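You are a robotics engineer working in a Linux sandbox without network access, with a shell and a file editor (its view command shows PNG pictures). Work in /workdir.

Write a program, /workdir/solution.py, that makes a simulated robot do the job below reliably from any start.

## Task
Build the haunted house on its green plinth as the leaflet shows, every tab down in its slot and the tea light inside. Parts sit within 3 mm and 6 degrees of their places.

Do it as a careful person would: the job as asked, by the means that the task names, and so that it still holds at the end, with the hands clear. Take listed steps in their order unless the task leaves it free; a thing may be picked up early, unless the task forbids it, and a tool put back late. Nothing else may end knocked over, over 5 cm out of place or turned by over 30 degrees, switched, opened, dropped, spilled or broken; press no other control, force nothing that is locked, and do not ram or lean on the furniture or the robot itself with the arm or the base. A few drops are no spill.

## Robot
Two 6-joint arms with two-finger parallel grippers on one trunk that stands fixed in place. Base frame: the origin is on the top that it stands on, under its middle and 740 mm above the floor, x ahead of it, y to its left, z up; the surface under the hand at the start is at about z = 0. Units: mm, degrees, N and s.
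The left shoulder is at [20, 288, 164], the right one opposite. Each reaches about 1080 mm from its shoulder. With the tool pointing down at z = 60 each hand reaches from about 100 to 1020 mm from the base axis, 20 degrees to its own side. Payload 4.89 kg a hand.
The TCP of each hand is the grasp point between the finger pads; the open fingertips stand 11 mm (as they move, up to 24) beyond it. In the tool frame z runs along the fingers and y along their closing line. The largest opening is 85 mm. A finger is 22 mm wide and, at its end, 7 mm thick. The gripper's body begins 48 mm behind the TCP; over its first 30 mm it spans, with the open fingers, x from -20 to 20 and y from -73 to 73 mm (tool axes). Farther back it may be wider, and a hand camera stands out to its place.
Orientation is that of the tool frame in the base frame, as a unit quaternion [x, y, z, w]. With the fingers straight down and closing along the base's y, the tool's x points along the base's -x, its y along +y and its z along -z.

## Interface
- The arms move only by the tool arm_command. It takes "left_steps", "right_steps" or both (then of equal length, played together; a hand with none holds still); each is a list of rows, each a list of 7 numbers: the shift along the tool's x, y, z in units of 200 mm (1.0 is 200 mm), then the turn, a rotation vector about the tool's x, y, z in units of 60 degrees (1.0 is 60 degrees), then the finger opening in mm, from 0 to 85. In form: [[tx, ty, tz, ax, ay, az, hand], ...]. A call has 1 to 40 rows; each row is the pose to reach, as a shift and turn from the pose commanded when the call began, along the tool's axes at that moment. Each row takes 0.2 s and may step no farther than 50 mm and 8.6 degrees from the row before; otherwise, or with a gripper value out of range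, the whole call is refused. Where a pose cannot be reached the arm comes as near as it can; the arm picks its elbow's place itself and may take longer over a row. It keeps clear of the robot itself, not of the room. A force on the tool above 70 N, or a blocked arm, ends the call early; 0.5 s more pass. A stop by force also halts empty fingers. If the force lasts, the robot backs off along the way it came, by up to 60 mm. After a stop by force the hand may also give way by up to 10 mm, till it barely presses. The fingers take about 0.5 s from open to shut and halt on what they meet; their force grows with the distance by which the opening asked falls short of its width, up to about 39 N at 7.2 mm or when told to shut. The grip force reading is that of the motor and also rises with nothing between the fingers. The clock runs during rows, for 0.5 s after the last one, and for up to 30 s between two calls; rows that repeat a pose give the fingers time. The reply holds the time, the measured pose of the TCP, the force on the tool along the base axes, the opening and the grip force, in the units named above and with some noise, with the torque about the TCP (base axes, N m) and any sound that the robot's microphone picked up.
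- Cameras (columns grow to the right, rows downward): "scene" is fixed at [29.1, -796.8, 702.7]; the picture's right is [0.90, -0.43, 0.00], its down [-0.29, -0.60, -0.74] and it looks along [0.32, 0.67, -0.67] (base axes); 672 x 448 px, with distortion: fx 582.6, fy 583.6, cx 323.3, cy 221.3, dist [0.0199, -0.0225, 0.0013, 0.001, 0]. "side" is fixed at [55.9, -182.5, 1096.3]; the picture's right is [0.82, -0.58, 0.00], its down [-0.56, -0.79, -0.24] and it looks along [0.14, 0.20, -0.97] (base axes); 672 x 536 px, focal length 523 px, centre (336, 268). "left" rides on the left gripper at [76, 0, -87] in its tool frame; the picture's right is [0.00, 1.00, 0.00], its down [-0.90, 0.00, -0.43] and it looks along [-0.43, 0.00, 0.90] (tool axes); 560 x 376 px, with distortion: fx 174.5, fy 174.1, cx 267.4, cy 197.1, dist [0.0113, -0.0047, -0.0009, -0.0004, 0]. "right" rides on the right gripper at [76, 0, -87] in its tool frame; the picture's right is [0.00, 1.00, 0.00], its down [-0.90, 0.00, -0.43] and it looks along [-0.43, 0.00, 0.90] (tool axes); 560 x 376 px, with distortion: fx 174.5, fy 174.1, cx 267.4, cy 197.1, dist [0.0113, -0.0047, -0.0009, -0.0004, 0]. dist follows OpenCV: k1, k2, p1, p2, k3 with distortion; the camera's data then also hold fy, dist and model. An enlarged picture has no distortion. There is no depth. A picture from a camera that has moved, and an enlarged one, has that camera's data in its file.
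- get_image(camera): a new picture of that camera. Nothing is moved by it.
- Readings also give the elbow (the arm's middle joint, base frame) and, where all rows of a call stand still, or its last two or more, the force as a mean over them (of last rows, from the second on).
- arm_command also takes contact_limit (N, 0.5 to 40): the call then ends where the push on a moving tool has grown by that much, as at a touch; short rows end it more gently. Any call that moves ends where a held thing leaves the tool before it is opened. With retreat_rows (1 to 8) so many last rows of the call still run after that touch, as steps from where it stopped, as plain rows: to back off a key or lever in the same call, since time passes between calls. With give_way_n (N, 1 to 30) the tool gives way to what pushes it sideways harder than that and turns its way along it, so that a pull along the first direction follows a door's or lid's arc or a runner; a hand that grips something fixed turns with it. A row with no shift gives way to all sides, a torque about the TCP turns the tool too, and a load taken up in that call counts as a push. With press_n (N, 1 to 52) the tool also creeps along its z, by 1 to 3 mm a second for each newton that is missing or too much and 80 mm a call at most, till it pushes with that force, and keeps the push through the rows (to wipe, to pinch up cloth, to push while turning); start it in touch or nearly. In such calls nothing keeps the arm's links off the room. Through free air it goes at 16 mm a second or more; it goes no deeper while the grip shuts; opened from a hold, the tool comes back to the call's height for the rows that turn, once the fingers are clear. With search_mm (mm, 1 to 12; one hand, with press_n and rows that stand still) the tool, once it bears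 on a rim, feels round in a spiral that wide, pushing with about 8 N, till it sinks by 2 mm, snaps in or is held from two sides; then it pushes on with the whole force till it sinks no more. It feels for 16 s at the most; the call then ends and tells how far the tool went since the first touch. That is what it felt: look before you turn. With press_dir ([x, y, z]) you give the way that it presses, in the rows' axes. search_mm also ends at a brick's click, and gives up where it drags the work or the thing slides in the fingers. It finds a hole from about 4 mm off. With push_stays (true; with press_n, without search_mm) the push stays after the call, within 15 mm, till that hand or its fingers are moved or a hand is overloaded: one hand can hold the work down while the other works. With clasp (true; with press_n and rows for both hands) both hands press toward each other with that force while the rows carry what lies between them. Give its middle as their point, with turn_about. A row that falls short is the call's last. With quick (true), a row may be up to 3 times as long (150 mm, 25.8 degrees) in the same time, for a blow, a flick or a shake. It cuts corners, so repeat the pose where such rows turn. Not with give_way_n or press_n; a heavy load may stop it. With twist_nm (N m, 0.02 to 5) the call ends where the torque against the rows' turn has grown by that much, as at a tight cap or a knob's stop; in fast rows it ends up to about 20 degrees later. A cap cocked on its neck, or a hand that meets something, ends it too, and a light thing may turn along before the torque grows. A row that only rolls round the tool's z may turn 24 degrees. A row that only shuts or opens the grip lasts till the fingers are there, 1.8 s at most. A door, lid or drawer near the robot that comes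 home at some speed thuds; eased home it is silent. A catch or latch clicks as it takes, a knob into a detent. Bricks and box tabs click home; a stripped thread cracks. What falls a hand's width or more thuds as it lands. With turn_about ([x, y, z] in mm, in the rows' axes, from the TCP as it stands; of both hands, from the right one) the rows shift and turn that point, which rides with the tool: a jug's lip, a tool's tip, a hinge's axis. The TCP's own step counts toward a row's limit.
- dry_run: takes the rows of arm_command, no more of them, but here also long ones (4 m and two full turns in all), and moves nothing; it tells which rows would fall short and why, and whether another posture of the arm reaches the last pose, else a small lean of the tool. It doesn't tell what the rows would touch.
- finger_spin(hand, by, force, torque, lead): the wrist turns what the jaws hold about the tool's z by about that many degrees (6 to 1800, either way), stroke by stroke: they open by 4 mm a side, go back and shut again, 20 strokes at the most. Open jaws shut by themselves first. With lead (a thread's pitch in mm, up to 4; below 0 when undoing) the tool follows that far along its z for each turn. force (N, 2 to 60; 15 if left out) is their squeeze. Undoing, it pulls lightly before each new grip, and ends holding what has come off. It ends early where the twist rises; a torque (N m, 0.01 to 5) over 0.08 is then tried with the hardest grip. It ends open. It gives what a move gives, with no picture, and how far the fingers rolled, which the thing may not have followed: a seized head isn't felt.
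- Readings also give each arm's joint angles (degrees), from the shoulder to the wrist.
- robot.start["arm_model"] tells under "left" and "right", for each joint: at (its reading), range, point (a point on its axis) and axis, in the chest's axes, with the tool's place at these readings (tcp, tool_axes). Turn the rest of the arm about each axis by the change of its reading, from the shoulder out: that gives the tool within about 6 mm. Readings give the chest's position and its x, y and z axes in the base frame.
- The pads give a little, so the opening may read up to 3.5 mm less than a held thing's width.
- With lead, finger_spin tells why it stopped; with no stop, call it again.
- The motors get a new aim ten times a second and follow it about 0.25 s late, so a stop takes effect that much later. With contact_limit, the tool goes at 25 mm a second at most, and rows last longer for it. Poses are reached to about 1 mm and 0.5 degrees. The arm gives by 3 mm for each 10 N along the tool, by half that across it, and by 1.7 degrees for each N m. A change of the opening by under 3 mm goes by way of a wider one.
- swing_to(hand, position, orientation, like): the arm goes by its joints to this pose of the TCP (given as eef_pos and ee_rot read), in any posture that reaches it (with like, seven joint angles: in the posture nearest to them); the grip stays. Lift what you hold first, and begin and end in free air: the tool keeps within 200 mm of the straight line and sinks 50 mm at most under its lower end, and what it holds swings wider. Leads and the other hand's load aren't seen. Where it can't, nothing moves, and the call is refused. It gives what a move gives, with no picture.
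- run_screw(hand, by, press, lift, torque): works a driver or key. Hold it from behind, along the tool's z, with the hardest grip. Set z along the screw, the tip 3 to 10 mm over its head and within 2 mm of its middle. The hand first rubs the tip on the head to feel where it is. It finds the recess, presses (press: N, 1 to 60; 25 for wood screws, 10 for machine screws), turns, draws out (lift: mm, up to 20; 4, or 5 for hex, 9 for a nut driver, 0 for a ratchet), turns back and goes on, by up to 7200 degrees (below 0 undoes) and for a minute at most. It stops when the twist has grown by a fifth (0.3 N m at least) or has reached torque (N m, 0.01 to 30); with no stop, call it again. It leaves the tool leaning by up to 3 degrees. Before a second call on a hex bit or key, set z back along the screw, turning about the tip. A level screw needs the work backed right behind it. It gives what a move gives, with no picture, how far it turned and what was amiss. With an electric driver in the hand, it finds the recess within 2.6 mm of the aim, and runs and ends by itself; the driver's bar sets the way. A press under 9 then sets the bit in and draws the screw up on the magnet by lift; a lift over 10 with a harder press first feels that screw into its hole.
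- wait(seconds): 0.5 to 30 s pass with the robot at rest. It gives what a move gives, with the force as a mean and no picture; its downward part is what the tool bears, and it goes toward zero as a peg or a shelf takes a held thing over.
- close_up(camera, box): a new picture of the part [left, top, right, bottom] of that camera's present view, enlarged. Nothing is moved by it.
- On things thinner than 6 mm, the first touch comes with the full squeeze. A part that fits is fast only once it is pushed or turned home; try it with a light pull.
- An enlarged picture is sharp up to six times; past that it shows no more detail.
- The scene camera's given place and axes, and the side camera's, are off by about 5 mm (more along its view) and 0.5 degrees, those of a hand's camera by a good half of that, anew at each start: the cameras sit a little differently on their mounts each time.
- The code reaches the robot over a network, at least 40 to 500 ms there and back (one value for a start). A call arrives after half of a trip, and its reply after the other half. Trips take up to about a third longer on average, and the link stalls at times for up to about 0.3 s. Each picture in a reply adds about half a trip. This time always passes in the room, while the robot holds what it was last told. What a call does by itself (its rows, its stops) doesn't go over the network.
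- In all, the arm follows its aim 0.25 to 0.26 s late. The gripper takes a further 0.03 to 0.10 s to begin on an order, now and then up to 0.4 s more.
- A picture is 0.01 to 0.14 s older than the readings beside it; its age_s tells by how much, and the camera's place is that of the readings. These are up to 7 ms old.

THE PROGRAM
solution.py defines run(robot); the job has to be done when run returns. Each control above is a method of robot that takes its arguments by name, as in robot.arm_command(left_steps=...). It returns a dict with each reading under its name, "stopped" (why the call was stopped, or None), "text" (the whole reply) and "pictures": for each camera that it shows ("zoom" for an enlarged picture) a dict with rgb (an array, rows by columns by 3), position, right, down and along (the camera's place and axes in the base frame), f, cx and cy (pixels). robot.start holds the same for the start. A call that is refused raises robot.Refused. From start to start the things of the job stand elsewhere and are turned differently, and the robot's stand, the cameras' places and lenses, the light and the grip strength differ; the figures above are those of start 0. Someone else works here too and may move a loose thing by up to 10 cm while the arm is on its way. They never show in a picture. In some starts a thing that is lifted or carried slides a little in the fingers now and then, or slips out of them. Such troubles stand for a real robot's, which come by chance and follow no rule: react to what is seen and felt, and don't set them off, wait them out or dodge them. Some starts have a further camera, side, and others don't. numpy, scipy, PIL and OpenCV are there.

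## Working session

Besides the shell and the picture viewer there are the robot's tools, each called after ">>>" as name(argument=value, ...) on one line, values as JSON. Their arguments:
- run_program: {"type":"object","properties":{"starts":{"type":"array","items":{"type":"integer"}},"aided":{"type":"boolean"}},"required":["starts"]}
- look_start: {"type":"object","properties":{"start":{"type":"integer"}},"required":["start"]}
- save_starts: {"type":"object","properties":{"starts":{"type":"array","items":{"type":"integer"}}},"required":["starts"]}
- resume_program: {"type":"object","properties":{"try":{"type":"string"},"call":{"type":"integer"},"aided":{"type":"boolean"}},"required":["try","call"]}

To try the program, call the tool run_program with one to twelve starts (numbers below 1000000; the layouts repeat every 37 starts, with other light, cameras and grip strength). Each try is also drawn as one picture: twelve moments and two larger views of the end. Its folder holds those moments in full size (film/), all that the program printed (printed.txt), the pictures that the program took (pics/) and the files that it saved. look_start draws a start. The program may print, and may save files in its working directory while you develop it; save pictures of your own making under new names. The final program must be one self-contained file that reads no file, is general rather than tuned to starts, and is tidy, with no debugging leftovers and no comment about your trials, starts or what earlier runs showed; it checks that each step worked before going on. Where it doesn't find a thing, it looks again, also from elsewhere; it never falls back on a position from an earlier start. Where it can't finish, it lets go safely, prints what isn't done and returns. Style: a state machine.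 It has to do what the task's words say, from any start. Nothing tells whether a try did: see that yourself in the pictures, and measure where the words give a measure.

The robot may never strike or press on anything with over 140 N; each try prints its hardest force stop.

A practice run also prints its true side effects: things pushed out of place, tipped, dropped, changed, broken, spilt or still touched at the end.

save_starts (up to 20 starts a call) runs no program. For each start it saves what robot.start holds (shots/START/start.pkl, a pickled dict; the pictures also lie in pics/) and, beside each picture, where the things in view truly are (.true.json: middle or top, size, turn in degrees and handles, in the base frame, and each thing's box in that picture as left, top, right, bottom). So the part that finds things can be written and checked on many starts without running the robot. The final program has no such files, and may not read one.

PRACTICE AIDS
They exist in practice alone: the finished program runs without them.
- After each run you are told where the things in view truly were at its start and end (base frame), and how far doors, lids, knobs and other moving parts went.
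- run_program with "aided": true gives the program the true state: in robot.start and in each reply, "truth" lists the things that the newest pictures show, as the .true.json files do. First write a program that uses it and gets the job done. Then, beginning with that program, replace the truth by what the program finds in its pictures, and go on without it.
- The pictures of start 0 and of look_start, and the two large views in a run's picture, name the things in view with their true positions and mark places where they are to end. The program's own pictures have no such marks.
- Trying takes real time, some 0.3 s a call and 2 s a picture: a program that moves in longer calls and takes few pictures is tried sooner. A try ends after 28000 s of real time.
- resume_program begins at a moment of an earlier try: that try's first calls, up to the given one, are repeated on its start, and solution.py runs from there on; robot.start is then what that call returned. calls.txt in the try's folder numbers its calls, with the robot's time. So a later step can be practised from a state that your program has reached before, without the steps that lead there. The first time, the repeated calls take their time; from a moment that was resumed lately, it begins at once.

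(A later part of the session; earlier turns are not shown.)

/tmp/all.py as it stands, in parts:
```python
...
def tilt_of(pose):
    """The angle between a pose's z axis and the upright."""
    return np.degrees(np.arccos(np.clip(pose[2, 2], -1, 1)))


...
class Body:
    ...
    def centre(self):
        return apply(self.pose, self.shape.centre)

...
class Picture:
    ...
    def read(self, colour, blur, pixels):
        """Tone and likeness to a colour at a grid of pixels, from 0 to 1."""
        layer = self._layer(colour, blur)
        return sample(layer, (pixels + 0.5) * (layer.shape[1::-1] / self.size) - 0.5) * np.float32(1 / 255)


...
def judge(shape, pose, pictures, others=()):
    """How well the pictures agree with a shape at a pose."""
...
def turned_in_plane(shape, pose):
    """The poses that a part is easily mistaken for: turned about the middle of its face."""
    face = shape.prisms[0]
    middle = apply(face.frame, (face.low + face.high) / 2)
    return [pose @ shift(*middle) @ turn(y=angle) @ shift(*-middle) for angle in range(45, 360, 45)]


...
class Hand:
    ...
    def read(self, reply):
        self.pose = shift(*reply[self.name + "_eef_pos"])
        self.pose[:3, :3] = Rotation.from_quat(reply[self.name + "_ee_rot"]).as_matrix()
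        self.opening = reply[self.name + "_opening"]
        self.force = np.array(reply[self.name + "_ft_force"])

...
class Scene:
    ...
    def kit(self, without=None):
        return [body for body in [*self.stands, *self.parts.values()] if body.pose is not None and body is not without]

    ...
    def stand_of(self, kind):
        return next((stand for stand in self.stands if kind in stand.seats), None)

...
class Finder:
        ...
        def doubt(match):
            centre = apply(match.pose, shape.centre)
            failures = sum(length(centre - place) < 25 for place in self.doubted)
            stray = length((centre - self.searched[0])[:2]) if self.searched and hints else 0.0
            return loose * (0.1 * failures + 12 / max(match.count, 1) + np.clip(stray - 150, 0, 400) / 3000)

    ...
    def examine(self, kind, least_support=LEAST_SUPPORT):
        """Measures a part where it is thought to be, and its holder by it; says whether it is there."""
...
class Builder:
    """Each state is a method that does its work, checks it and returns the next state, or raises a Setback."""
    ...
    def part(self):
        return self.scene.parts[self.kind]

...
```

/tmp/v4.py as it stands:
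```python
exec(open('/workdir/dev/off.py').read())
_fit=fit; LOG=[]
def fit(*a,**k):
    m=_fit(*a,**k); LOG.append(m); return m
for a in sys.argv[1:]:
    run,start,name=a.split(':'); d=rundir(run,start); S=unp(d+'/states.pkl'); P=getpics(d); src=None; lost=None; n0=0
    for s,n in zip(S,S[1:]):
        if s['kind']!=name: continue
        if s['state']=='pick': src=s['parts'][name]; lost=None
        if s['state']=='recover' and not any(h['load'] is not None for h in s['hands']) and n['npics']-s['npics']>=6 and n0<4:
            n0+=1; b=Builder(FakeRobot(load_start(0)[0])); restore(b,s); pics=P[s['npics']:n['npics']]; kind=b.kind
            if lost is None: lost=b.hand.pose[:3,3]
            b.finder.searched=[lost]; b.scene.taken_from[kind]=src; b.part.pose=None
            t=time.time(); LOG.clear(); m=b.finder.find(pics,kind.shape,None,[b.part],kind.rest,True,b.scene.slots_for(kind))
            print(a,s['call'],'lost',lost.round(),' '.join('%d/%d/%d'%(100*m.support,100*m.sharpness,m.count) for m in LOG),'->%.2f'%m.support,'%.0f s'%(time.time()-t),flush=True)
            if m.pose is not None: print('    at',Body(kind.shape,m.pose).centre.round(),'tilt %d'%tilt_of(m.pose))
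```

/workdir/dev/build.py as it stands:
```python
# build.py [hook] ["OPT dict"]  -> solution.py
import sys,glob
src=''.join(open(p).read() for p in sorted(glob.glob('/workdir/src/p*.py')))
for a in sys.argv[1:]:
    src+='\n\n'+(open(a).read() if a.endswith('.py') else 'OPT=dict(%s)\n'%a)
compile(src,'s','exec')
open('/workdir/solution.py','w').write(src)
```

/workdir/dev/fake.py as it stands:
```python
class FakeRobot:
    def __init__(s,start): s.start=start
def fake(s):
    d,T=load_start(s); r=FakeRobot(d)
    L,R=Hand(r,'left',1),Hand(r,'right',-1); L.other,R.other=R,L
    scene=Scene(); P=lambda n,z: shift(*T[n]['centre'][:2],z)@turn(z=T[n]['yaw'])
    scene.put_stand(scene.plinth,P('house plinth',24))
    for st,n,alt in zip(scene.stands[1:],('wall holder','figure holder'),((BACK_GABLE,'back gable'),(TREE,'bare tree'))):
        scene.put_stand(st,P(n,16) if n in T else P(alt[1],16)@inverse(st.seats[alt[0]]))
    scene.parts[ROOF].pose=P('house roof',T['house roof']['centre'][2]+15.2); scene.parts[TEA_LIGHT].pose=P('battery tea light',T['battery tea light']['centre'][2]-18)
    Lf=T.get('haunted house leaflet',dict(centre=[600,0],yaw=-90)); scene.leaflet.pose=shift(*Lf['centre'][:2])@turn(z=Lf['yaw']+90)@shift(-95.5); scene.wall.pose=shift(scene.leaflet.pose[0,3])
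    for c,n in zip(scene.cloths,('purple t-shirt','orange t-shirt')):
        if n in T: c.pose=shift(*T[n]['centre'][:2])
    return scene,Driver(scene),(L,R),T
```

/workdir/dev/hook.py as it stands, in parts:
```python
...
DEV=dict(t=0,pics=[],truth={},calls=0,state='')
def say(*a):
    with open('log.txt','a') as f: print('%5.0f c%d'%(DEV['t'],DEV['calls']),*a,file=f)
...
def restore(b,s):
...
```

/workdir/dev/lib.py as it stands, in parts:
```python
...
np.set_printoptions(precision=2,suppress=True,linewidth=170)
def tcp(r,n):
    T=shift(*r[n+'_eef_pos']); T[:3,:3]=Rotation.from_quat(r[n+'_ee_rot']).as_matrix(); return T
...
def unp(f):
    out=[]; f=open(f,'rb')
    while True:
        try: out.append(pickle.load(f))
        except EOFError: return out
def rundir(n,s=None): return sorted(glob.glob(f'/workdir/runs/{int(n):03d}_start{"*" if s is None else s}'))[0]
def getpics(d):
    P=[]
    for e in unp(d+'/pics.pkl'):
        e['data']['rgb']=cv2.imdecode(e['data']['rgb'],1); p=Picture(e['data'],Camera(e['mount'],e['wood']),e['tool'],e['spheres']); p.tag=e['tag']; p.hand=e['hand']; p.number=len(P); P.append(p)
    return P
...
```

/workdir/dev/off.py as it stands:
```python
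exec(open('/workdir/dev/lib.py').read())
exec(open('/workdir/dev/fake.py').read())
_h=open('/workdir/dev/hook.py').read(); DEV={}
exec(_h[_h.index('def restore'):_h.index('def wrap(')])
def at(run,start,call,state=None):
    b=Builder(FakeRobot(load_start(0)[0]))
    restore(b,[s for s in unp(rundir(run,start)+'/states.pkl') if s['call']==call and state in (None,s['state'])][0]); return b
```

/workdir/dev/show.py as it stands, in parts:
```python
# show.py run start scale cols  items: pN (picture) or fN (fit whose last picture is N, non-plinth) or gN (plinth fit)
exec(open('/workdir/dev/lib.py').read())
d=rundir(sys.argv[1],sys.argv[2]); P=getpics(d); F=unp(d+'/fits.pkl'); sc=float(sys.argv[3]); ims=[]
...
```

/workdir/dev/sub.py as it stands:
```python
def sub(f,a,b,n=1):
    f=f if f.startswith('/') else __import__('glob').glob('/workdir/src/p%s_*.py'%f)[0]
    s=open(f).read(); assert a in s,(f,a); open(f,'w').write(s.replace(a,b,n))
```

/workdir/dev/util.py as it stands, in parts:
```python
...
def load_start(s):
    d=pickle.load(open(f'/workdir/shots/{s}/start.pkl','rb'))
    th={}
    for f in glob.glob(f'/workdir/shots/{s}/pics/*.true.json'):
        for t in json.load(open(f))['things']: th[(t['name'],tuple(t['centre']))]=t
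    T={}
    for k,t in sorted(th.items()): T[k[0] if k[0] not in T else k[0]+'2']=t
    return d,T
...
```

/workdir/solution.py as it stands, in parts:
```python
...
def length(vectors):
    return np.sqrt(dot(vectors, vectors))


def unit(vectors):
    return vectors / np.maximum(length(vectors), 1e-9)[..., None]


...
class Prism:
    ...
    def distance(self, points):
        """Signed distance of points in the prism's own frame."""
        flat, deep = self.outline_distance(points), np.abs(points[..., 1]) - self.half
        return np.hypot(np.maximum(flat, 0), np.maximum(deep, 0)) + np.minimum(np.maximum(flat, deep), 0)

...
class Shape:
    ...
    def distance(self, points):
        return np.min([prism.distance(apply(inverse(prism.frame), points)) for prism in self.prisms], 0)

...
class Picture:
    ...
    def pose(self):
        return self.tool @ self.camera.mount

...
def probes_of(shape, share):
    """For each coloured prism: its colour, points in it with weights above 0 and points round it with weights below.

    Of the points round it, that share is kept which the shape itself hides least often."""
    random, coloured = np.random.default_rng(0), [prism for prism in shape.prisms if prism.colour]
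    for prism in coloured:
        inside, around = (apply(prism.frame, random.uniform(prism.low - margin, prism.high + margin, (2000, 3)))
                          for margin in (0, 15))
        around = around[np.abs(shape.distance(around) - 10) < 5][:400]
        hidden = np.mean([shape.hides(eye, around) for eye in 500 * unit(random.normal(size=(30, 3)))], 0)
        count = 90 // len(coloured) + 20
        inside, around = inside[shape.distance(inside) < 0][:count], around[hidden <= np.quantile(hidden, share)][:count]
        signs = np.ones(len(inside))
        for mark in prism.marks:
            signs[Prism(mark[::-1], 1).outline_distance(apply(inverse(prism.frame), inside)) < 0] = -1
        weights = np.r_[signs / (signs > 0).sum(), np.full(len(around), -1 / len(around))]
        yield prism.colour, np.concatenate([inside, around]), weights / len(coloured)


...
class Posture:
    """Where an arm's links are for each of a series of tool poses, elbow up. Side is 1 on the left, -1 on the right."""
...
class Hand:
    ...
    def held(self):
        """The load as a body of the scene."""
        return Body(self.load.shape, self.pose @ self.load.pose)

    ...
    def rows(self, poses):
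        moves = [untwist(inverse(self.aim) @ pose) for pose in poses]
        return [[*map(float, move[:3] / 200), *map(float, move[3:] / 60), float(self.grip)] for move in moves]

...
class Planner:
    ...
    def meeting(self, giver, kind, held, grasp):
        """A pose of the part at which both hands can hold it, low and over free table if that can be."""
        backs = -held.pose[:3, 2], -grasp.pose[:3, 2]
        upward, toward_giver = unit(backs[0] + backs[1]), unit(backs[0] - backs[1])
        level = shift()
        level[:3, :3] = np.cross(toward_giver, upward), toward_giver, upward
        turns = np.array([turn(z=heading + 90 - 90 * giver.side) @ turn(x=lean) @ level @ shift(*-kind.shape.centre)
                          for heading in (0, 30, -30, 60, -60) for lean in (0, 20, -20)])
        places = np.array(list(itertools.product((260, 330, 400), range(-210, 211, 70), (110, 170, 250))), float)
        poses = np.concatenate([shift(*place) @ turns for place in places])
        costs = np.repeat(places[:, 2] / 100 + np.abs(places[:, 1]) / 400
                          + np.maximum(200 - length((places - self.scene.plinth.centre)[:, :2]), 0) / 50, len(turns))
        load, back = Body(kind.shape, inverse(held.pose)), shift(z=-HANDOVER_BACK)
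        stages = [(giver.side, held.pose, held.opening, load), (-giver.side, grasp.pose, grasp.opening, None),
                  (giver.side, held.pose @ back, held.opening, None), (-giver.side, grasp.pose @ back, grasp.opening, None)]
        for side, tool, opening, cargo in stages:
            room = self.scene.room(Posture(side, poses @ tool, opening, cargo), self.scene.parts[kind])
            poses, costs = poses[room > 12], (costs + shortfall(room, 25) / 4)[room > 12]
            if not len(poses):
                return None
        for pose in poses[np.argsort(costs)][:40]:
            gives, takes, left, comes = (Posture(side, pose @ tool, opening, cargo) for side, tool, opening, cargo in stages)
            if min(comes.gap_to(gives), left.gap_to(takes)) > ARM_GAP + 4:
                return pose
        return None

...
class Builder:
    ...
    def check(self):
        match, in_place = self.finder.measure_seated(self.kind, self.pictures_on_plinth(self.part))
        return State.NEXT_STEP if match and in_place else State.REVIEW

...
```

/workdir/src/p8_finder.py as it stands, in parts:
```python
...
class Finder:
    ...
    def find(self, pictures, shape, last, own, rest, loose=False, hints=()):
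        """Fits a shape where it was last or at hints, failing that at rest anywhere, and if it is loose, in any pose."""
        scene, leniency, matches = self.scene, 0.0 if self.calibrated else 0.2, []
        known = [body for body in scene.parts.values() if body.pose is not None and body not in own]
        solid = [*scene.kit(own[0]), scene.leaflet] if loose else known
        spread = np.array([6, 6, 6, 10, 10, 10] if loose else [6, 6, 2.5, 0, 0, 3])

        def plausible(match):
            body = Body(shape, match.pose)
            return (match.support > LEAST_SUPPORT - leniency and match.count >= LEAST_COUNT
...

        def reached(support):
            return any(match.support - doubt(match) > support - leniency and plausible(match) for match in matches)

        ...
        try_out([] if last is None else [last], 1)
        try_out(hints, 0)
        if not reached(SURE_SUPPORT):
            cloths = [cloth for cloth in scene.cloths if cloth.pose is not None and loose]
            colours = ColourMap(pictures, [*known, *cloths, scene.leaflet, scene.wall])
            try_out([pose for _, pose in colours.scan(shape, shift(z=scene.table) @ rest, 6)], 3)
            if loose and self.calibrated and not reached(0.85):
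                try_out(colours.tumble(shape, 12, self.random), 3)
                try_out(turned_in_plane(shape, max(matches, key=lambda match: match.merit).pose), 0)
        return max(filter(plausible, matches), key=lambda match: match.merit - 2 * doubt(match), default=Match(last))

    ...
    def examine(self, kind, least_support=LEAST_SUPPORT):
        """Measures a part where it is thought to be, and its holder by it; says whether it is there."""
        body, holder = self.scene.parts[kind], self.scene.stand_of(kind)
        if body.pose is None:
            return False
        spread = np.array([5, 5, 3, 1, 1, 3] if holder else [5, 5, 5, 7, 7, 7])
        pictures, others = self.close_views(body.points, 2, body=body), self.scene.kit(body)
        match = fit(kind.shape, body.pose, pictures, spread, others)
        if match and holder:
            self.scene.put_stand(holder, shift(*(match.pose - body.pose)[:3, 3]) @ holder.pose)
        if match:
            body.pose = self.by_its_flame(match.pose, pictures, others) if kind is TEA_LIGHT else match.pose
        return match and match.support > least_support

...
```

```bash
cd /workdir; export OMP_NUM_THREADS=1; cat > /tmp/e.py <<'E'
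exec(open('dev/sub.py').read())
sub('8','''        def reached(support):
''','''        def worth(match):
            return match.merit - 2 * doubt(match)

        def reached(support):
''')
sub('8',"max(matches, key=lambda match: match.merit).pose), 0)","max(matches, key=worth).pose), 0)")
sub('8',"key=lambda match: match.merit - 2 * doubt(match), default","key=worth, default")
sub('8','''        match = fit(kind.shape, body.pose, pictures, spread, others)
        if match and holder:
''','''        match = fit(kind.shape, body.pose, pictures, spread, others)
        if kind.tab and not holder and 0.4 < match.support < 0.8:
            turned = [fit(kind.shape, pose, pictures, spread, others) for pose in turned_in_plane(kind.shape, match.pose)]
            match = max([match, *turned], key=lambda each: each.merit)
        if match and holder:
''')
E
python3 /tmp/e.py; cat > /tmp/v5.py <<'E'
exec(open('/workdir/dev/off.py').read())
d=rundir(31,31); P=getpics(d); b=at(31,31,958,'locate') if False else None
S=[s for s in unp(d+'/states.pkl') if s['state']=='locate' and s['kind']=='gravestone']
for s in S:
    b=Builder(FakeRobot(load_start(0)[0])); restore(b,s)
    if b.part.pose is None or b.scene.stand_of(b.kind): continue
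    b.finder.close_views=lambda *a,**k: P[s['npics']:s['npics']+2]
    before=b.part.centre; t=time.time(); ok=b.finder.examine(b.kind); m=judge(b.kind.shape,b.part.pose,P[s['npics']:s['npics']+2],b.scene.kit(b.part))
    print(s['call'],before.round(),bool(ok),b.part.centre.round(),'tilt %d sup %.2f %.0fs'%(tilt_of(b.part.pose),m.support,time.time()-t))
E
(python3 /tmp/v5.py > /tmp/o1 2>&1 &  python3 /tmp/v4.py 31:31:gravestone > /tmp/o2 2>&1; wait); cat /tmp/o1; cut -c1-60 /tmp/o2 | grep " at"
```

```text
840 [ 516. -400.   53.] False [ 516. -400.   53.] tilt 149 sup 0.20 1s
880 [ 643. -152.   24.] False [ 643. -152.   24.] tilt 79 sup 0.11 1s
917 [633. 210.  25.] False [633. 210.  25.] tilt 74 sup 0.09 1s
953 [ 272. -443.   13.] True [ 273. -443.   12.] tilt 103 sup 0.96 10s
1019 [ 308. -381.   19.] True [ 308. -381.   19.] tilt 89 sup 0.97 1s
    at [ 273. -443.   13.] tilt 103
    at [ 273. -443.   13.] tilt 104
    at [ 273. -443.   13.] tilt 103
    at [ 273. -443.   13.] tilt 75
```

```bash
cd /workdir; python3 dev/build.py dev/hook.py "most=8,until='right side wall',resume=('/workdir/runs/031_start30/states.pkl',262,'pick')"; grep -n "^ *26[0-4]\b" runs/031_start30/calls.txt | cut -c1-150
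```

```text
260:260 710.6 s close_up
261:261 715.1 s arm_command
262:262 715.3 s close_up
263:263 721.4 s arm_command
264:264 721.6 s dry_run
```

>>> resume_program(try="031_start30", call=262)

```text
start 30: the program ran to its end; ended at 966 s after 95 calls; force stops 0; side effects: none; picture: runs/032_start30/film.png
truly, at the start (base frame, mm): house plinth middle [218.0, 46.0, 15.0], turned 5.0 degrees; back gable middle [310.0, 450.0, 67.0], turned -90.0 degrees; side wall middle [236.0, 450.0, 44.0], turned -90.0 degrees; door gable middle [310.0, 330.0, 67.0], turned -90.0 degrees; bare tree middle [312.0, -267.0, 54.0], turned -94.0 degrees; ghost figure middle [306.0, -349.0, 41.0], turned -94.0 degrees; gravestone middle [232.0, -346.0, 32.0], turned -94.0 degrees; picket fence middle [237.0, -264.0, 27.0], turned -94.0 degrees; side wall middle [236.0, 330.0, 44.0], turned -90.0 degrees; battery tea light middle [371.0, 282.0, 18.0], turned 28.0 degrees; house roof middle [310.0, -126.0, 48.0], turned 177.0 degrees; haunted house leaflet middle [624.0, 71.0, 133.0], turned -90.0 degrees; purple t-shirt middle [482.0, -355.0, 36.0], its own corners (two of the hem, then the upper outer ends) [[482.0, -275.0, 2.0], [493.0, -348.0, 2.0], [390.0, -402.0, 1.0], [565.0, -300.0, 1.0]], the middle of its top edge [469.0, -437.0, 5.0], 19% lying open; orange t-shirt middle [478.0, 475.0, 36.0], its own corners (two of the hem, then the upper outer ends) [[478.0, 395.0, 2.0], [467.0, 468.0, 2.0], [570.0, 522.0, 1.0], [395.0, 420.0, 1.0]], the middle of its top edge [491.0, 557.0, 5.0], 20% lying open; figure holder middle [277.0, -229.0, 8.0], turned -94.0 degrees; wall holder middle [273.0, 350.0, 8.0], turned -90.0 degrees
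truly, at the end (base frame, mm): house plinth middle [218.0, 46.0, 15.0], turned 5.0 degrees; back gable middle [191.0, 105.0, 75.0], turned 5.0 degrees; side wall middle [236.0, 71.0, 52.0], turned 94.0 degrees; door gable middle [319.0, 333.0, 67.0], turned -88.0 degrees; bare tree middle [312.0, -267.0, 54.0], turned -94.0 degrees; ghost figure middle [306.0, -349.0, 41.0], turned -94.0 degrees; gravestone middle [232.0, -346.0, 32.0], turned -94.0 degrees; picket fence middle [237.0, -264.0, 27.0], turned -94.0 degrees; side wall middle [152.0, 64.0, 52.0], turned -84.0 degrees; battery tea light middle [194.0, 68.0, 42.0], turned -14.0 degrees; house roof middle [310.0, -126.0, 48.0], turned 177.0 degrees; haunted house leaflet middle [624.0, 71.0, 133.0], turned -90.0 degrees; wall holder middle [276.0, 351.0, 8.0], turned -88.0 degrees; figure holder middle [277.0, -229.0, 8.0], turned -94.0 degrees; purple t-shirt middle [482.0, -355.0, 36.0], its own corners (two of the hem, then the upper outer ends) [[482.0, -275.0, 2.0], [493.0, -348.0, 2.0], [390.0, -402.0, 1.0], [565.0, -300.0, 1.0]], the middle of its top edge [469.0, -437.0, 5.0], 19% lying open; orange t-shirt middle [478.0, 475.0, 36.0], its own corners (two of the hem, then the upper outer ends) [[478.0, 395.0, 2.0], [467.0, 468.0, 2.0], [570.0, 522.0, 1.0], [395.0, 420.0, 1.0]], the middle of its top edge [491.0, 557.0, 5.0], 20% lying open
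setbacks: ['pick right side wall: the fingers did not get hold of it']
```

```bash
cd /workdir; grep -E "PICK|PUSH|picking|SETBACK|short|shut|HAND_OVER|SEAT" runs/032_start30/log.txt | cut -c1-190; python3 dev/build.py dev/hook.py "most=7,until='door gable',resume=('/workdir/runs/031_start29/states.pkl',352,'push')"
```

```text
    0 c262 PICK RIGHT SIDE WALL
    0 c262   picking left indirect cost 7.6 w68 o85 d27 tcp [ 0.   3.9 20.2] along [-0.   -0.71  0.71] at [202. 449.  20.] lean 28 2.5s
  727 c267       short left [-0.09 -0.28 -9.36  0.01  0.04 -0.04] [207.9 448.5  30.6] [-0.5 -0.4  0.7]
  730 c269   SETBACK the fingers did not get hold of it
  856 c305 PICK RIGHT SIDE WALL
  856 c305   picking left indirect cost 7.9 w68 o85 d35 tcp [-0.  -3.5 27.9] along [0.   0.5  0.87] at [195. 448.  18.] lean 43 2.0s
  882 c316      shut left 67.9 F [1.8 1.5 8.1] [-0.1 -0.6  0. ]
  885 c317 HAND_OVER RIGHT SIDE WALL
  916 c332      shut right 4.9 F [1.3 0.2 1.8] [-0.3 -1.4 -2.4]
  948 c344 SEAT RIGHT SIDE WALL
```

>>> resume_program(try="031_start29", call=352)

```text
start 29: the program ran to its end; ended at 1281 s after 94 calls; force stops 0; side effects: none; picture: runs/033_start29/film.png
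truly, at the start (base frame, mm): house plinth middle [233.0, 15.0, 15.0], turned 176.0 degrees; back gable middle [285.0, 390.0, 67.0], turned -88.0 degrees; side wall middle [211.0, 388.0, 44.0], turned -88.0 degrees; door gable middle [290.0, 270.0, 67.0], turned -88.0 degrees; bare tree middle [310.0, -315.0, 54.0], turned -90.0 degrees; ghost figure middle [310.0, -398.0, 41.0], turned -90.0 degrees; gravestone middle [236.0, -400.0, 32.0], turned -90.0 degrees; picket fence middle [236.0, -318.0, 27.0], turned -90.0 degrees; side wall middle [216.0, 268.0, 44.0], turned -88.0 degrees; battery tea light middle [321.0, 481.0, 18.0], turned -99.0 degrees; house roof middle [176.0, -184.0, 48.0], turned 27.0 degrees; purple t-shirt middle [482.0, -405.0, 36.0], its own corners (two of the hem, then the upper outer ends) [[482.0, -325.0, 2.0], [493.0, -398.0, 2.0], [390.0, -452.0, 1.0], [565.0, -350.0, 1.0]], the middle of its top edge [469.0, -487.0, 5.0], 19% lying open; orange t-shirt middle [478.0, 425.0, 36.0], its own corners (two of the hem, then the upper outer ends) [[478.0, 345.0, 2.0], [467.0, 418.0, 2.0], [570.0, 472.0, 1.0], [395.0, 370.0, 1.0]], the middle of its top edge [491.0, 507.0, 5.0], 20% lying open
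truly, at the end (base frame, mm): house plinth middle [233.0, 15.0, 15.0], turned 176.0 degrees; back gable middle [251.0, -48.0, 75.0], turned -4.0 degrees; side wall middle [211.0, -7.0, 52.0], turned -95.0 degrees; door gable middle [256.0, 27.0, 75.0], turned -4.0 degrees; bare tree middle [310.0, -315.0, 54.0], turned -90.0 degrees; ghost figure middle [310.0, -398.0, 41.0], turned -90.0 degrees; gravestone middle [236.0, -400.0, 32.0], turned -90.0 degrees; picket fence middle [236.0, -318.0, 27.0], turned -90.0 degrees; side wall middle [296.0, -13.0, 52.0], turned -94.0 degrees; battery tea light middle [254.0, -10.0, 42.0], turned 165.0 degrees; house roof middle [176.0, -184.0, 48.0], turned 27.0 degrees; haunted house leaflet middle [588.0, 30.0, 133.0], turned -101.0 degrees; wall holder middle [253.0, 289.0, 8.0], turned -88.0 degrees; figure holder middle [273.0, -280.0, 8.0], turned -90.0 degrees; orange t-shirt middle [478.0, 425.0, 36.0], its own corners (two of the hem, then the upper outer ends) [[478.0, 345.0, 2.0], [467.0, 418.0, 2.0], [570.0, 472.0, 1.0], [395.0, 370.0, 1.0]], the middle of its top edge [491.0, 507.0, 5.0], 20% lying open
setbacks: []
```

```bash
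cd /workdir; grep -E "PICK|PUSH|picking|SETBACK|short|shut|HAND_OVER|SEAT" runs/033_start29/log.txt | cut -c1-170; cat dev/build.py; python3 dev/build.py; awk 'length>120{print FILENAME": "FNR": "length}' src/*.py; python3 -m pyflakes solution.py 2>&1 | head; cat src/p1_geometry.py
```

```text
    0 c352 PUSH DOOR GABLE
 1009 c361       short left [-0.4  -0.03 -1.57  0.14 -0.15 -0.03] [93.9 31.2 23.9] [ 0.1 -0.1  0. ]
 1145 c399 PICK DOOR GABLE
 1145 c399   picking right indirect cost 11.9 w56 o74 d6 tcp [ -0.  -18.1 -15.4] along [ 0.    0.97 -0.26] at [ 72. 130.  21.] lean 14 0.9s
 1184 c411      shut right 55.8 F [-0.6  0.7  2.4] [-0.1  0.2 -0.6]
 1187 c412 HAND_OVER DOOR GABLE
 1233 c425      shut left 4.7 F [ 0.4 -0.4  0. ] [ 0.4 -0.5  0.1]
 1266 c436 SEAT DOOR GABLE
# build.py [hook] ["OPT dict"]  -> solution.py
import sys,glob
src=''.join(open(p).read() for p in sorted(glob.glob('/workdir/src/p*.py')))
for a in sys.argv[1:]:
    src+='\n\n'+(open(a).read() if a.endswith('.py') else 'OPT=dict(%s)\n'%a)
compile(src,'s','exec')
open('/workdir/solution.py','w').write(src)
src/p1_geometry.py: 172: 121
src/p3_vision.py: 301: 121
src/p7_grasp.py: 216: 124
src/p7_grasp.py: 223: 125
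src/p8_finder.py: 72: 121
src/p8_finder.py: 198: 122
python3.13: No module named pyflakes
"""Builds the haunted house on its plinth, in the order of the leaflet.

The hand cameras find the kit by matching its shapes and calibrate themselves on the plinth. Each part is then
taken through a state machine: locate, plan, pick, inspect in the hand, place, check.

Poses are 4 x 4 matrices in the base frame; lengths are in mm and angles in degrees.
"""
import copy
import functools
import itertools
from collections import Counter
from contextlib import suppress
from dataclasses import dataclass, field, replace
from enum import Enum, auto

import cv2
import numpy as np
from scipy.ndimage import gaussian_filter1d, uniform_filter
from scipy.optimize import least_squares
from scipy.spatial.distance import cdist
from scipy.spatial.transform import Rotation


# ----------------------------------------------------------------------------------------------------------------------
# Geometry
# ----------------------------------------------------------------------------------------------------------------------

UP = np.array([0.0, 0.0, 1.0])


def shift(x=0.0, y=0.0, z=0.0):
    pose = np.eye(4)
    pose[:3, 3] = x, y, z
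    return pose


def turn(x=0.0, y=0.0, z=0.0):
    """The rotation with this rotation vector."""
    pose = np.eye(4)
    pose[:3, :3] = Rotation.from_rotvec([x, y, z], degrees=True).as_matrix()
    return pose


def twist(six):
    return shift(*six[:3]) @ turn(*six[3:])


def untwist(pose):
    return np.r_[pose[:3, 3], Rotation.from_matrix(pose[:3, :3]).as_rotvec(degrees=True)]


def inverse(pose):
    return np.linalg.inv(pose)


def apply(pose, points):
    return np.asarray(points, float) @ pose[:3, :3].T + pose[:3, 3]


def dot(a, b):
    return np.einsum("...i,...i->...", a, b)


def length(vectors):
    return np.sqrt(dot(vectors, vectors))


def unit(vectors):
    return vectors / np.maximum(length(vectors), 1e-9)[..., None]


def yaw_of(pose):
    return np.degrees(np.arctan2(pose[1, 0], pose[0, 0]))


def tilt_of(pose):
    """The angle between a pose's z axis and the upright."""
    return np.degrees(np.arccos(np.clip(pose[2, 2], -1, 1)))


def at_height(pose, z):
    return shift(z=z - pose[2, 3]) @ pose


def segment_distance(points, a, b):
    along = np.clip(dot(points - a, b - a) / np.maximum(dot(b - a, b - a), 1e-9), 0, 1)
    return length(points - a - along[..., None] * (b - a))


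def rectangle(width, height, x=0.0, z=0.0):
    return np.array([(-1, -1), (1, -1), (1, 1), (-1, 1)]) * (width / 2, height / 2) + (x, z)


def arc(radius, start=0, end=345, count=24, x=0.0, z=0.0):
    angles = np.radians(np.linspace(start, end, count))
    return [(x + radius * np.cos(a), z + radius * np.sin(a)) for a in angles]


def mirrored(right_half):
    """A whole outline, from its right half listed upward."""
    return list(right_half) + [(-x, z) for x, z in reversed(right_half) if abs(x) > 1e-6]


LEVEL = turn(x=-90)  # lays a prism's outline into the x-y plane


class Prism:
    """An anticlockwise outline in the x-z plane of a frame, extruded evenly along y, with dark marks on its faces."""

    MARGIN = 30.0

    def __init__(self, outline, depth, colour=None, frame=np.eye(4), marks=()):
        self.outline = np.array(outline, float)
        self.marks = [np.array(mark, float)[::-1] for mark in marks]
        self.half, self.colour, self.frame = depth / 2, colour, frame
        low, high = self.outline.min(0), self.outline.max(0)
        self.low, self.high = np.array([low[0], -self.half, low[1]]), np.array([high[0], self.half, high[1]])
        self.origin, self.cell = low - self.MARGIN, max(1.0, (high - low).max() / 200)
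        axes = [np.arange(a, b + self.MARGIN, self.cell) for a, b in zip(self.origin, high)]
        grid = np.stack(np.meshgrid(*axes, indexing="ij"), -1)
        nearest, inside = np.full(grid.shape[:2], np.inf), np.zeros(grid.shape[:2], bool)
        for a, b in zip(self.outline, np.roll(self.outline, -1, 0)):
            nearest = np.minimum(nearest, segment_distance(grid, a, b))
            if a[1] != b[1]:
                crossing = a[0] + (grid[..., 1] - a[1]) * (b[0] - a[0]) / (b[1] - a[1])
                inside ^= ((a[1] > grid[..., 1]) != (b[1] > grid[..., 1])) & (grid[..., 0] < crossing)
        self.field = np.where(inside, -nearest, nearest)

    def moved(self, pose):
        prism = copy.copy(self)
        prism.frame = pose @ self.frame
        return prism

    def outline_distance(self, points):
        cells = (points[..., ::2] - self.origin) / self.cell
        kept = np.clip(cells, 0, np.array(self.field.shape) - 1.001)
        i, j = kept[..., 0].astype(int), kept[..., 1].astype(int)
        s, t = kept[..., 0] - i, kept[..., 1] - j
        near = self.field[i, j] * (1 - t) + self.field[i, j + 1] * t
        far = self.field[i + 1, j] * (1 - t) + self.field[i + 1, j + 1] * t
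        return np.maximum(near * (1 - s) + far * s, np.where(length(cells - kept) > 0,
                          length(np.maximum(np.maximum(self.low - points, points - self.high), 0)[..., ::2]), -np.inf))

    def distance(self, points):
        """Signed distance of points in the prism's own frame."""
        flat, deep = self.outline_distance(points), np.abs(points[..., 1]) - self.half
        return np.hypot(np.maximum(flat, 0), np.maximum(deep, 0)) + np.minimum(np.maximum(flat, deep), 0)

    def hides(self, eye, points):
        """Which points, in the prism's own frame, it hides from the eye."""
        rays = eye - points
        rays[np.abs(rays) < 1e-6] = 1e-6
        a, b = (self.low + 0.3 - points) / rays, (self.high - 0.3 - points) / rays
        enter, leave = np.maximum(np.minimum(a, b).max(1), 0), np.minimum(np.maximum(a, b).min(1), 1)
        hidden = enter < leave
        steps = np.linspace(enter[hidden], leave[hidden], 24).T
        probes = points[hidden, None] + steps[..., None] * rays[hidden, None]
        hidden[hidden] = self.outline_distance(probes).min(1) < -0.4
        return hidden

    def edges(self):
        """Rows of point, tangent and the normals of the two faces that meet there, in the frame of the shape."""
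        rows, y = [], np.array([0.0, 1.0, 0.0])
        spacing = np.clip(length(self.high - self.low) / 45, 1.5, 4.0)
        for ring in [self.outline, *self.marks]:
            corners = np.insert(ring, 1, 0.0, axis=1)
            spans = np.roll(corners, -1, 0) - corners
            normals = np.cross(y, unit(spans))
            for corner, span, normal, before in zip(corners, spans, normals, np.roll(normals, 1, 0)):
                count = max(1, round(length(span) / spacing))
                for side, k in itertools.product((-1, 1), range(count)):
                    rows.append([corner + span * (k + 0.5) / count + side * self.half * y, unit(span), side * y, normal])
                if ring is self.outline and np.cross(normal, before)[1] > 1e-3:
                    count = max(1, round(2 * self.half / spacing))
                    rows += [[corner + self.half * (2 * (k + 0.5) / count - 1) * y, y, before, normal]
                             for k in range(count)]
        rows = np.array(rows) @ self.frame[:3, :3].T
        rows[:, 0] += self.frame[:3, 3]
        return rows


class Shape:
    """A solid made of prisms."""

    def __init__(self, *prisms):
        self.prisms = prisms
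        edges = [prism.edges() for prism in prisms]
        self.edges = np.concatenate(edges)
        self.colours = np.concatenate([[prism.colour] * len(rows) for prism, rows in zip(prisms, edges)])
        self.points = self.edges[:, 0]
        self.centre = (self.points.min(0) + self.points.max(0)) / 2
        self.radius = length(self.points - self.centre).max()

    def moved(self, pose):
        return Shape(*(prism.moved(pose) for prism in self.prisms))

    def distance(self, points):
        return np.min([prism.distance(apply(inverse(prism.frame), points)) for prism in self.prisms], 0)

    def hides(self, eye, points):
        frames = [inverse(prism.frame) for prism in self.prisms]
        return np.any([prism.hides(apply(f, eye), apply(f, points)) for prism, f in zip(self.prisms, frames)], 0)


@dataclass(eq=False)
class Body:
    """A shape at a pose."""
    shape: Shape
    pose: np.ndarray = None

    @property
    def centre(self):
        return apply(self.pose, self.shape.centre)

    @property
    def points(self):
        return apply(self.pose, self.shape.points)

    def distance(self, points):
        return self.shape.distance(apply(inverse(self.pose), points))

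    def hides(self, eye, points):
        back = inverse(self.pose)
        return self.shape.hides(apply(back, eye), apply(back, points))
```

```bash
cd /workdir; cat > /tmp/e.py <<'E'
exec(open('dev/sub.py').read())
sub('1','''                    rows.append([corner + span * (k + 0.5) / count + side * self.half * y, unit(span), side * y, normal])
''','''                    point = corner + span * (k + 0.5) / count + side * self.half * y
                    rows.append([point, unit(span), side * y, normal])
''')
sub('1','''        return np.maximum(near * (1 - s) + far * s, np.where(length(cells - kept) > 0,
                          length(np.maximum(np.maximum(self.low - points, points - self.high), 0)[..., ::2]), -np.inf))
''','''        to_box = length(np.maximum(np.maximum(self.low - points, points - self.high), 0)[..., ::2])
        return np.maximum(near * (1 - s) + far * s, np.where(length(cells - kept) > 0, to_box, -np.inf))
''')
sub('1','''taken through a state machine: locate, plan, pick, inspect in the hand, place, check.
''','''taken through a state machine: locate, pick, hand over if need be, carry, measure in the hand, seat, release and check.
After any setback the table is looked over anew and the step is taken up from where things then are.
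''')
sub('3','''        inside, around = inside[shape.distance(inside) < 0][:count], around[hidden <= np.quantile(hidden, share)][:count]
''','''        inside = inside[shape.distance(inside) < 0][:count]
        around = around[hidden <= np.quantile(hidden, share)][:count]
''')
sub('7','''                  (giver.side, held.pose @ back, held.opening, None), (-giver.side, grasp.pose @ back, grasp.opening, None)]
''','''                  (giver.side, held.pose @ back, held.opening, None),
                  (-giver.side, grasp.pose @ back, grasp.opening, None)]
''')
sub('7','''            gives, takes, left, comes = (Posture(side, pose @ tool, opening, cargo) for side, tool, opening, cargo in stages)
''','''            gives, takes, left, comes = (Posture(side, pose @ tool, *fingers) for side, tool, *fingers in stages)
''')
sub('8','''Fits a shape where it was last or at hints, failing that at rest anywhere, and if it is loose, in any pose.''','''Fits a shape where it was last or at hints, else at rest anywhere, and if it is loose, in any pose.''')
sub('8','''            turned = [fit(kind.shape, pose, pictures, spread, others) for pose in turned_in_plane(kind.shape, match.pose)]
            match = max([match, *turned], key=lambda each: each.merit)
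''','''            for pose in turned_in_plane(kind.shape, match.pose):
                match = max(match, fit(kind.shape, pose, pictures, spread, others), key=lambda each: each.merit)
''')
E
python3 /tmp/e.py; python3 dev/build.py; awk 'length>120{print FILENAME": "FNR": "length}' solution.py; python3 - <<'E'
import ast,re,collections
s=open('/workdir/solution.py').read(); t=ast.parse(s)
words=collections.Counter(re.findall(r'[A-Za-z_]\w*',s))
names=set()
for n in ast.walk(t):
    if isinstance(n,(ast.FunctionDef,ast.ClassDef)): names.add(n.name)
    if isinstance(n,ast.Name) and isinstance(n.ctx,ast.Store): names.add(n.id)
    if isinstance(n,ast.Attribute) and isinstance(n.ctx,ast.Store): names.add(n.attr)
    if isinstance(n,ast.alias): names.add(n.asname or n.name)
print('once:',[n for n in names if words[n]<2])
for f in ast.walk(t):
    if isinstance(f,ast.FunctionDef):
        st={n.id for n in ast.walk(f) if isinstance(n,ast.Name) and isinstance(n.ctx,ast.Store)}|{a.arg for a in f.args.args}
        ld={n.id for n in ast.walk(f) if isinstance(n,ast.Name) and isinstance(n.ctx,ast.Load)}
        if st-ld-{'_','self'}: print(f.name,st-ld-{'_','self'})
print(len(s.split('\n')))
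E
grep -n "#" solution.py | grep -v "^[0-9]*:# ---" | cut -c1-160; grep -n "print(\|open(" solution.py
```

```text
once: ['recover', 'next_step', 'hand_over', 'tilt_of', 'review']
volume {'total'}
scan {'score'}
2104
26:# Geometry
105:LEVEL = turn(x=-90)  # lays a prism's outline into the x-y plane
230:# The kit. A panel's frame lies in the middle of its shoulder line: x across it, y through it and z up.
243:    holds: list  # prisms whose two flat faces the fingers can squeeze
244:    tab: float = 0.0  # half the length of its tab
245:    symmetry: int = 2  # in how many turns about its z axis it is the same
322:# Vision
328:# The space over the table, in cells: the middle of the first one, their size, their number and that round them.
721:# The robot's own shape and kinematics
724:DOWN = turn(y=180)  # the tool with its fingers straight down, closing along y
726:ARM_FOOT = np.array([60.0, 420.0, 164.0])  # where the left arm's first two axes meet
730:LINK_BERTHS = [0.0, 70.0, 88.0, 88.0, 60.0, 60.0, 60.0]  # how far things have to be from each link, from the foot on
858:# The hands
990:# The scene, and moving through it
995:# Places for the left hand that leave the other arm ever more room, each with the trouble of getting there.
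998:# Both from the middle of the leaflet's foot: the leaning sheet, and the wall behind it with its cupboard.
1255:# Choosing how to hold a part
1262:TABLE_NEAR, TABLE_SIDE = 20.0, 610.0  # a part is never pushed nearer than this x or farther out than this y
1423:            ahead = 0.3  # how much more than its least a plan is taken to cost
1533:# Finding things
1536:# For the left hand: its place and yaw, and the ranges of x and y that its picture is to show.
1551:        self.searched, self.doubted = [], []  # where the next part was looked for, and where it could not be had
1770:# The state machine
1792:MOST_TRIES = 8  # how often a state may be entered for one part
1794:# Parts that pass close by built ones come down a little beside their seats, by this much along the plinth's x and y.
1820:            except Exception as trouble:  # a Setback or anything unforeseen: the hands must not be left as they are
1823:    # What the states share
1910:    # The states
2098:        print(f"Not done: {', '.join(missing)} ({self.trouble})." if missing else "The haunted house is built.")
```

```bash
cd /workdir; cat > /tmp/e.py <<'E'
exec(open('dev/sub.py').read())
T='''def tilt_of(pose):
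    """The angle between a pose's z axis and the upright."""
    return np.degrees(np.arccos(np.clip(pose[2, 2], -1, 1)))


'''
sub('1',T,'')
one="def tilt_of(pose): return np.degrees(np.arccos(np.clip(pose[2,2],-1,1)))\n"
sub('/workdir/dev/hook.py',"def say(*a):",one+"def say(*a):")
sub('/workdir/dev/lib.py',"def tcp(r,n):",one+"def tcp(r,n):")
E
python3 /tmp/e.py; python3 dev/build.py dev/hook.py "most=30"; tail -3 solution.py
```

```text
OPT=dict(most=30)
```

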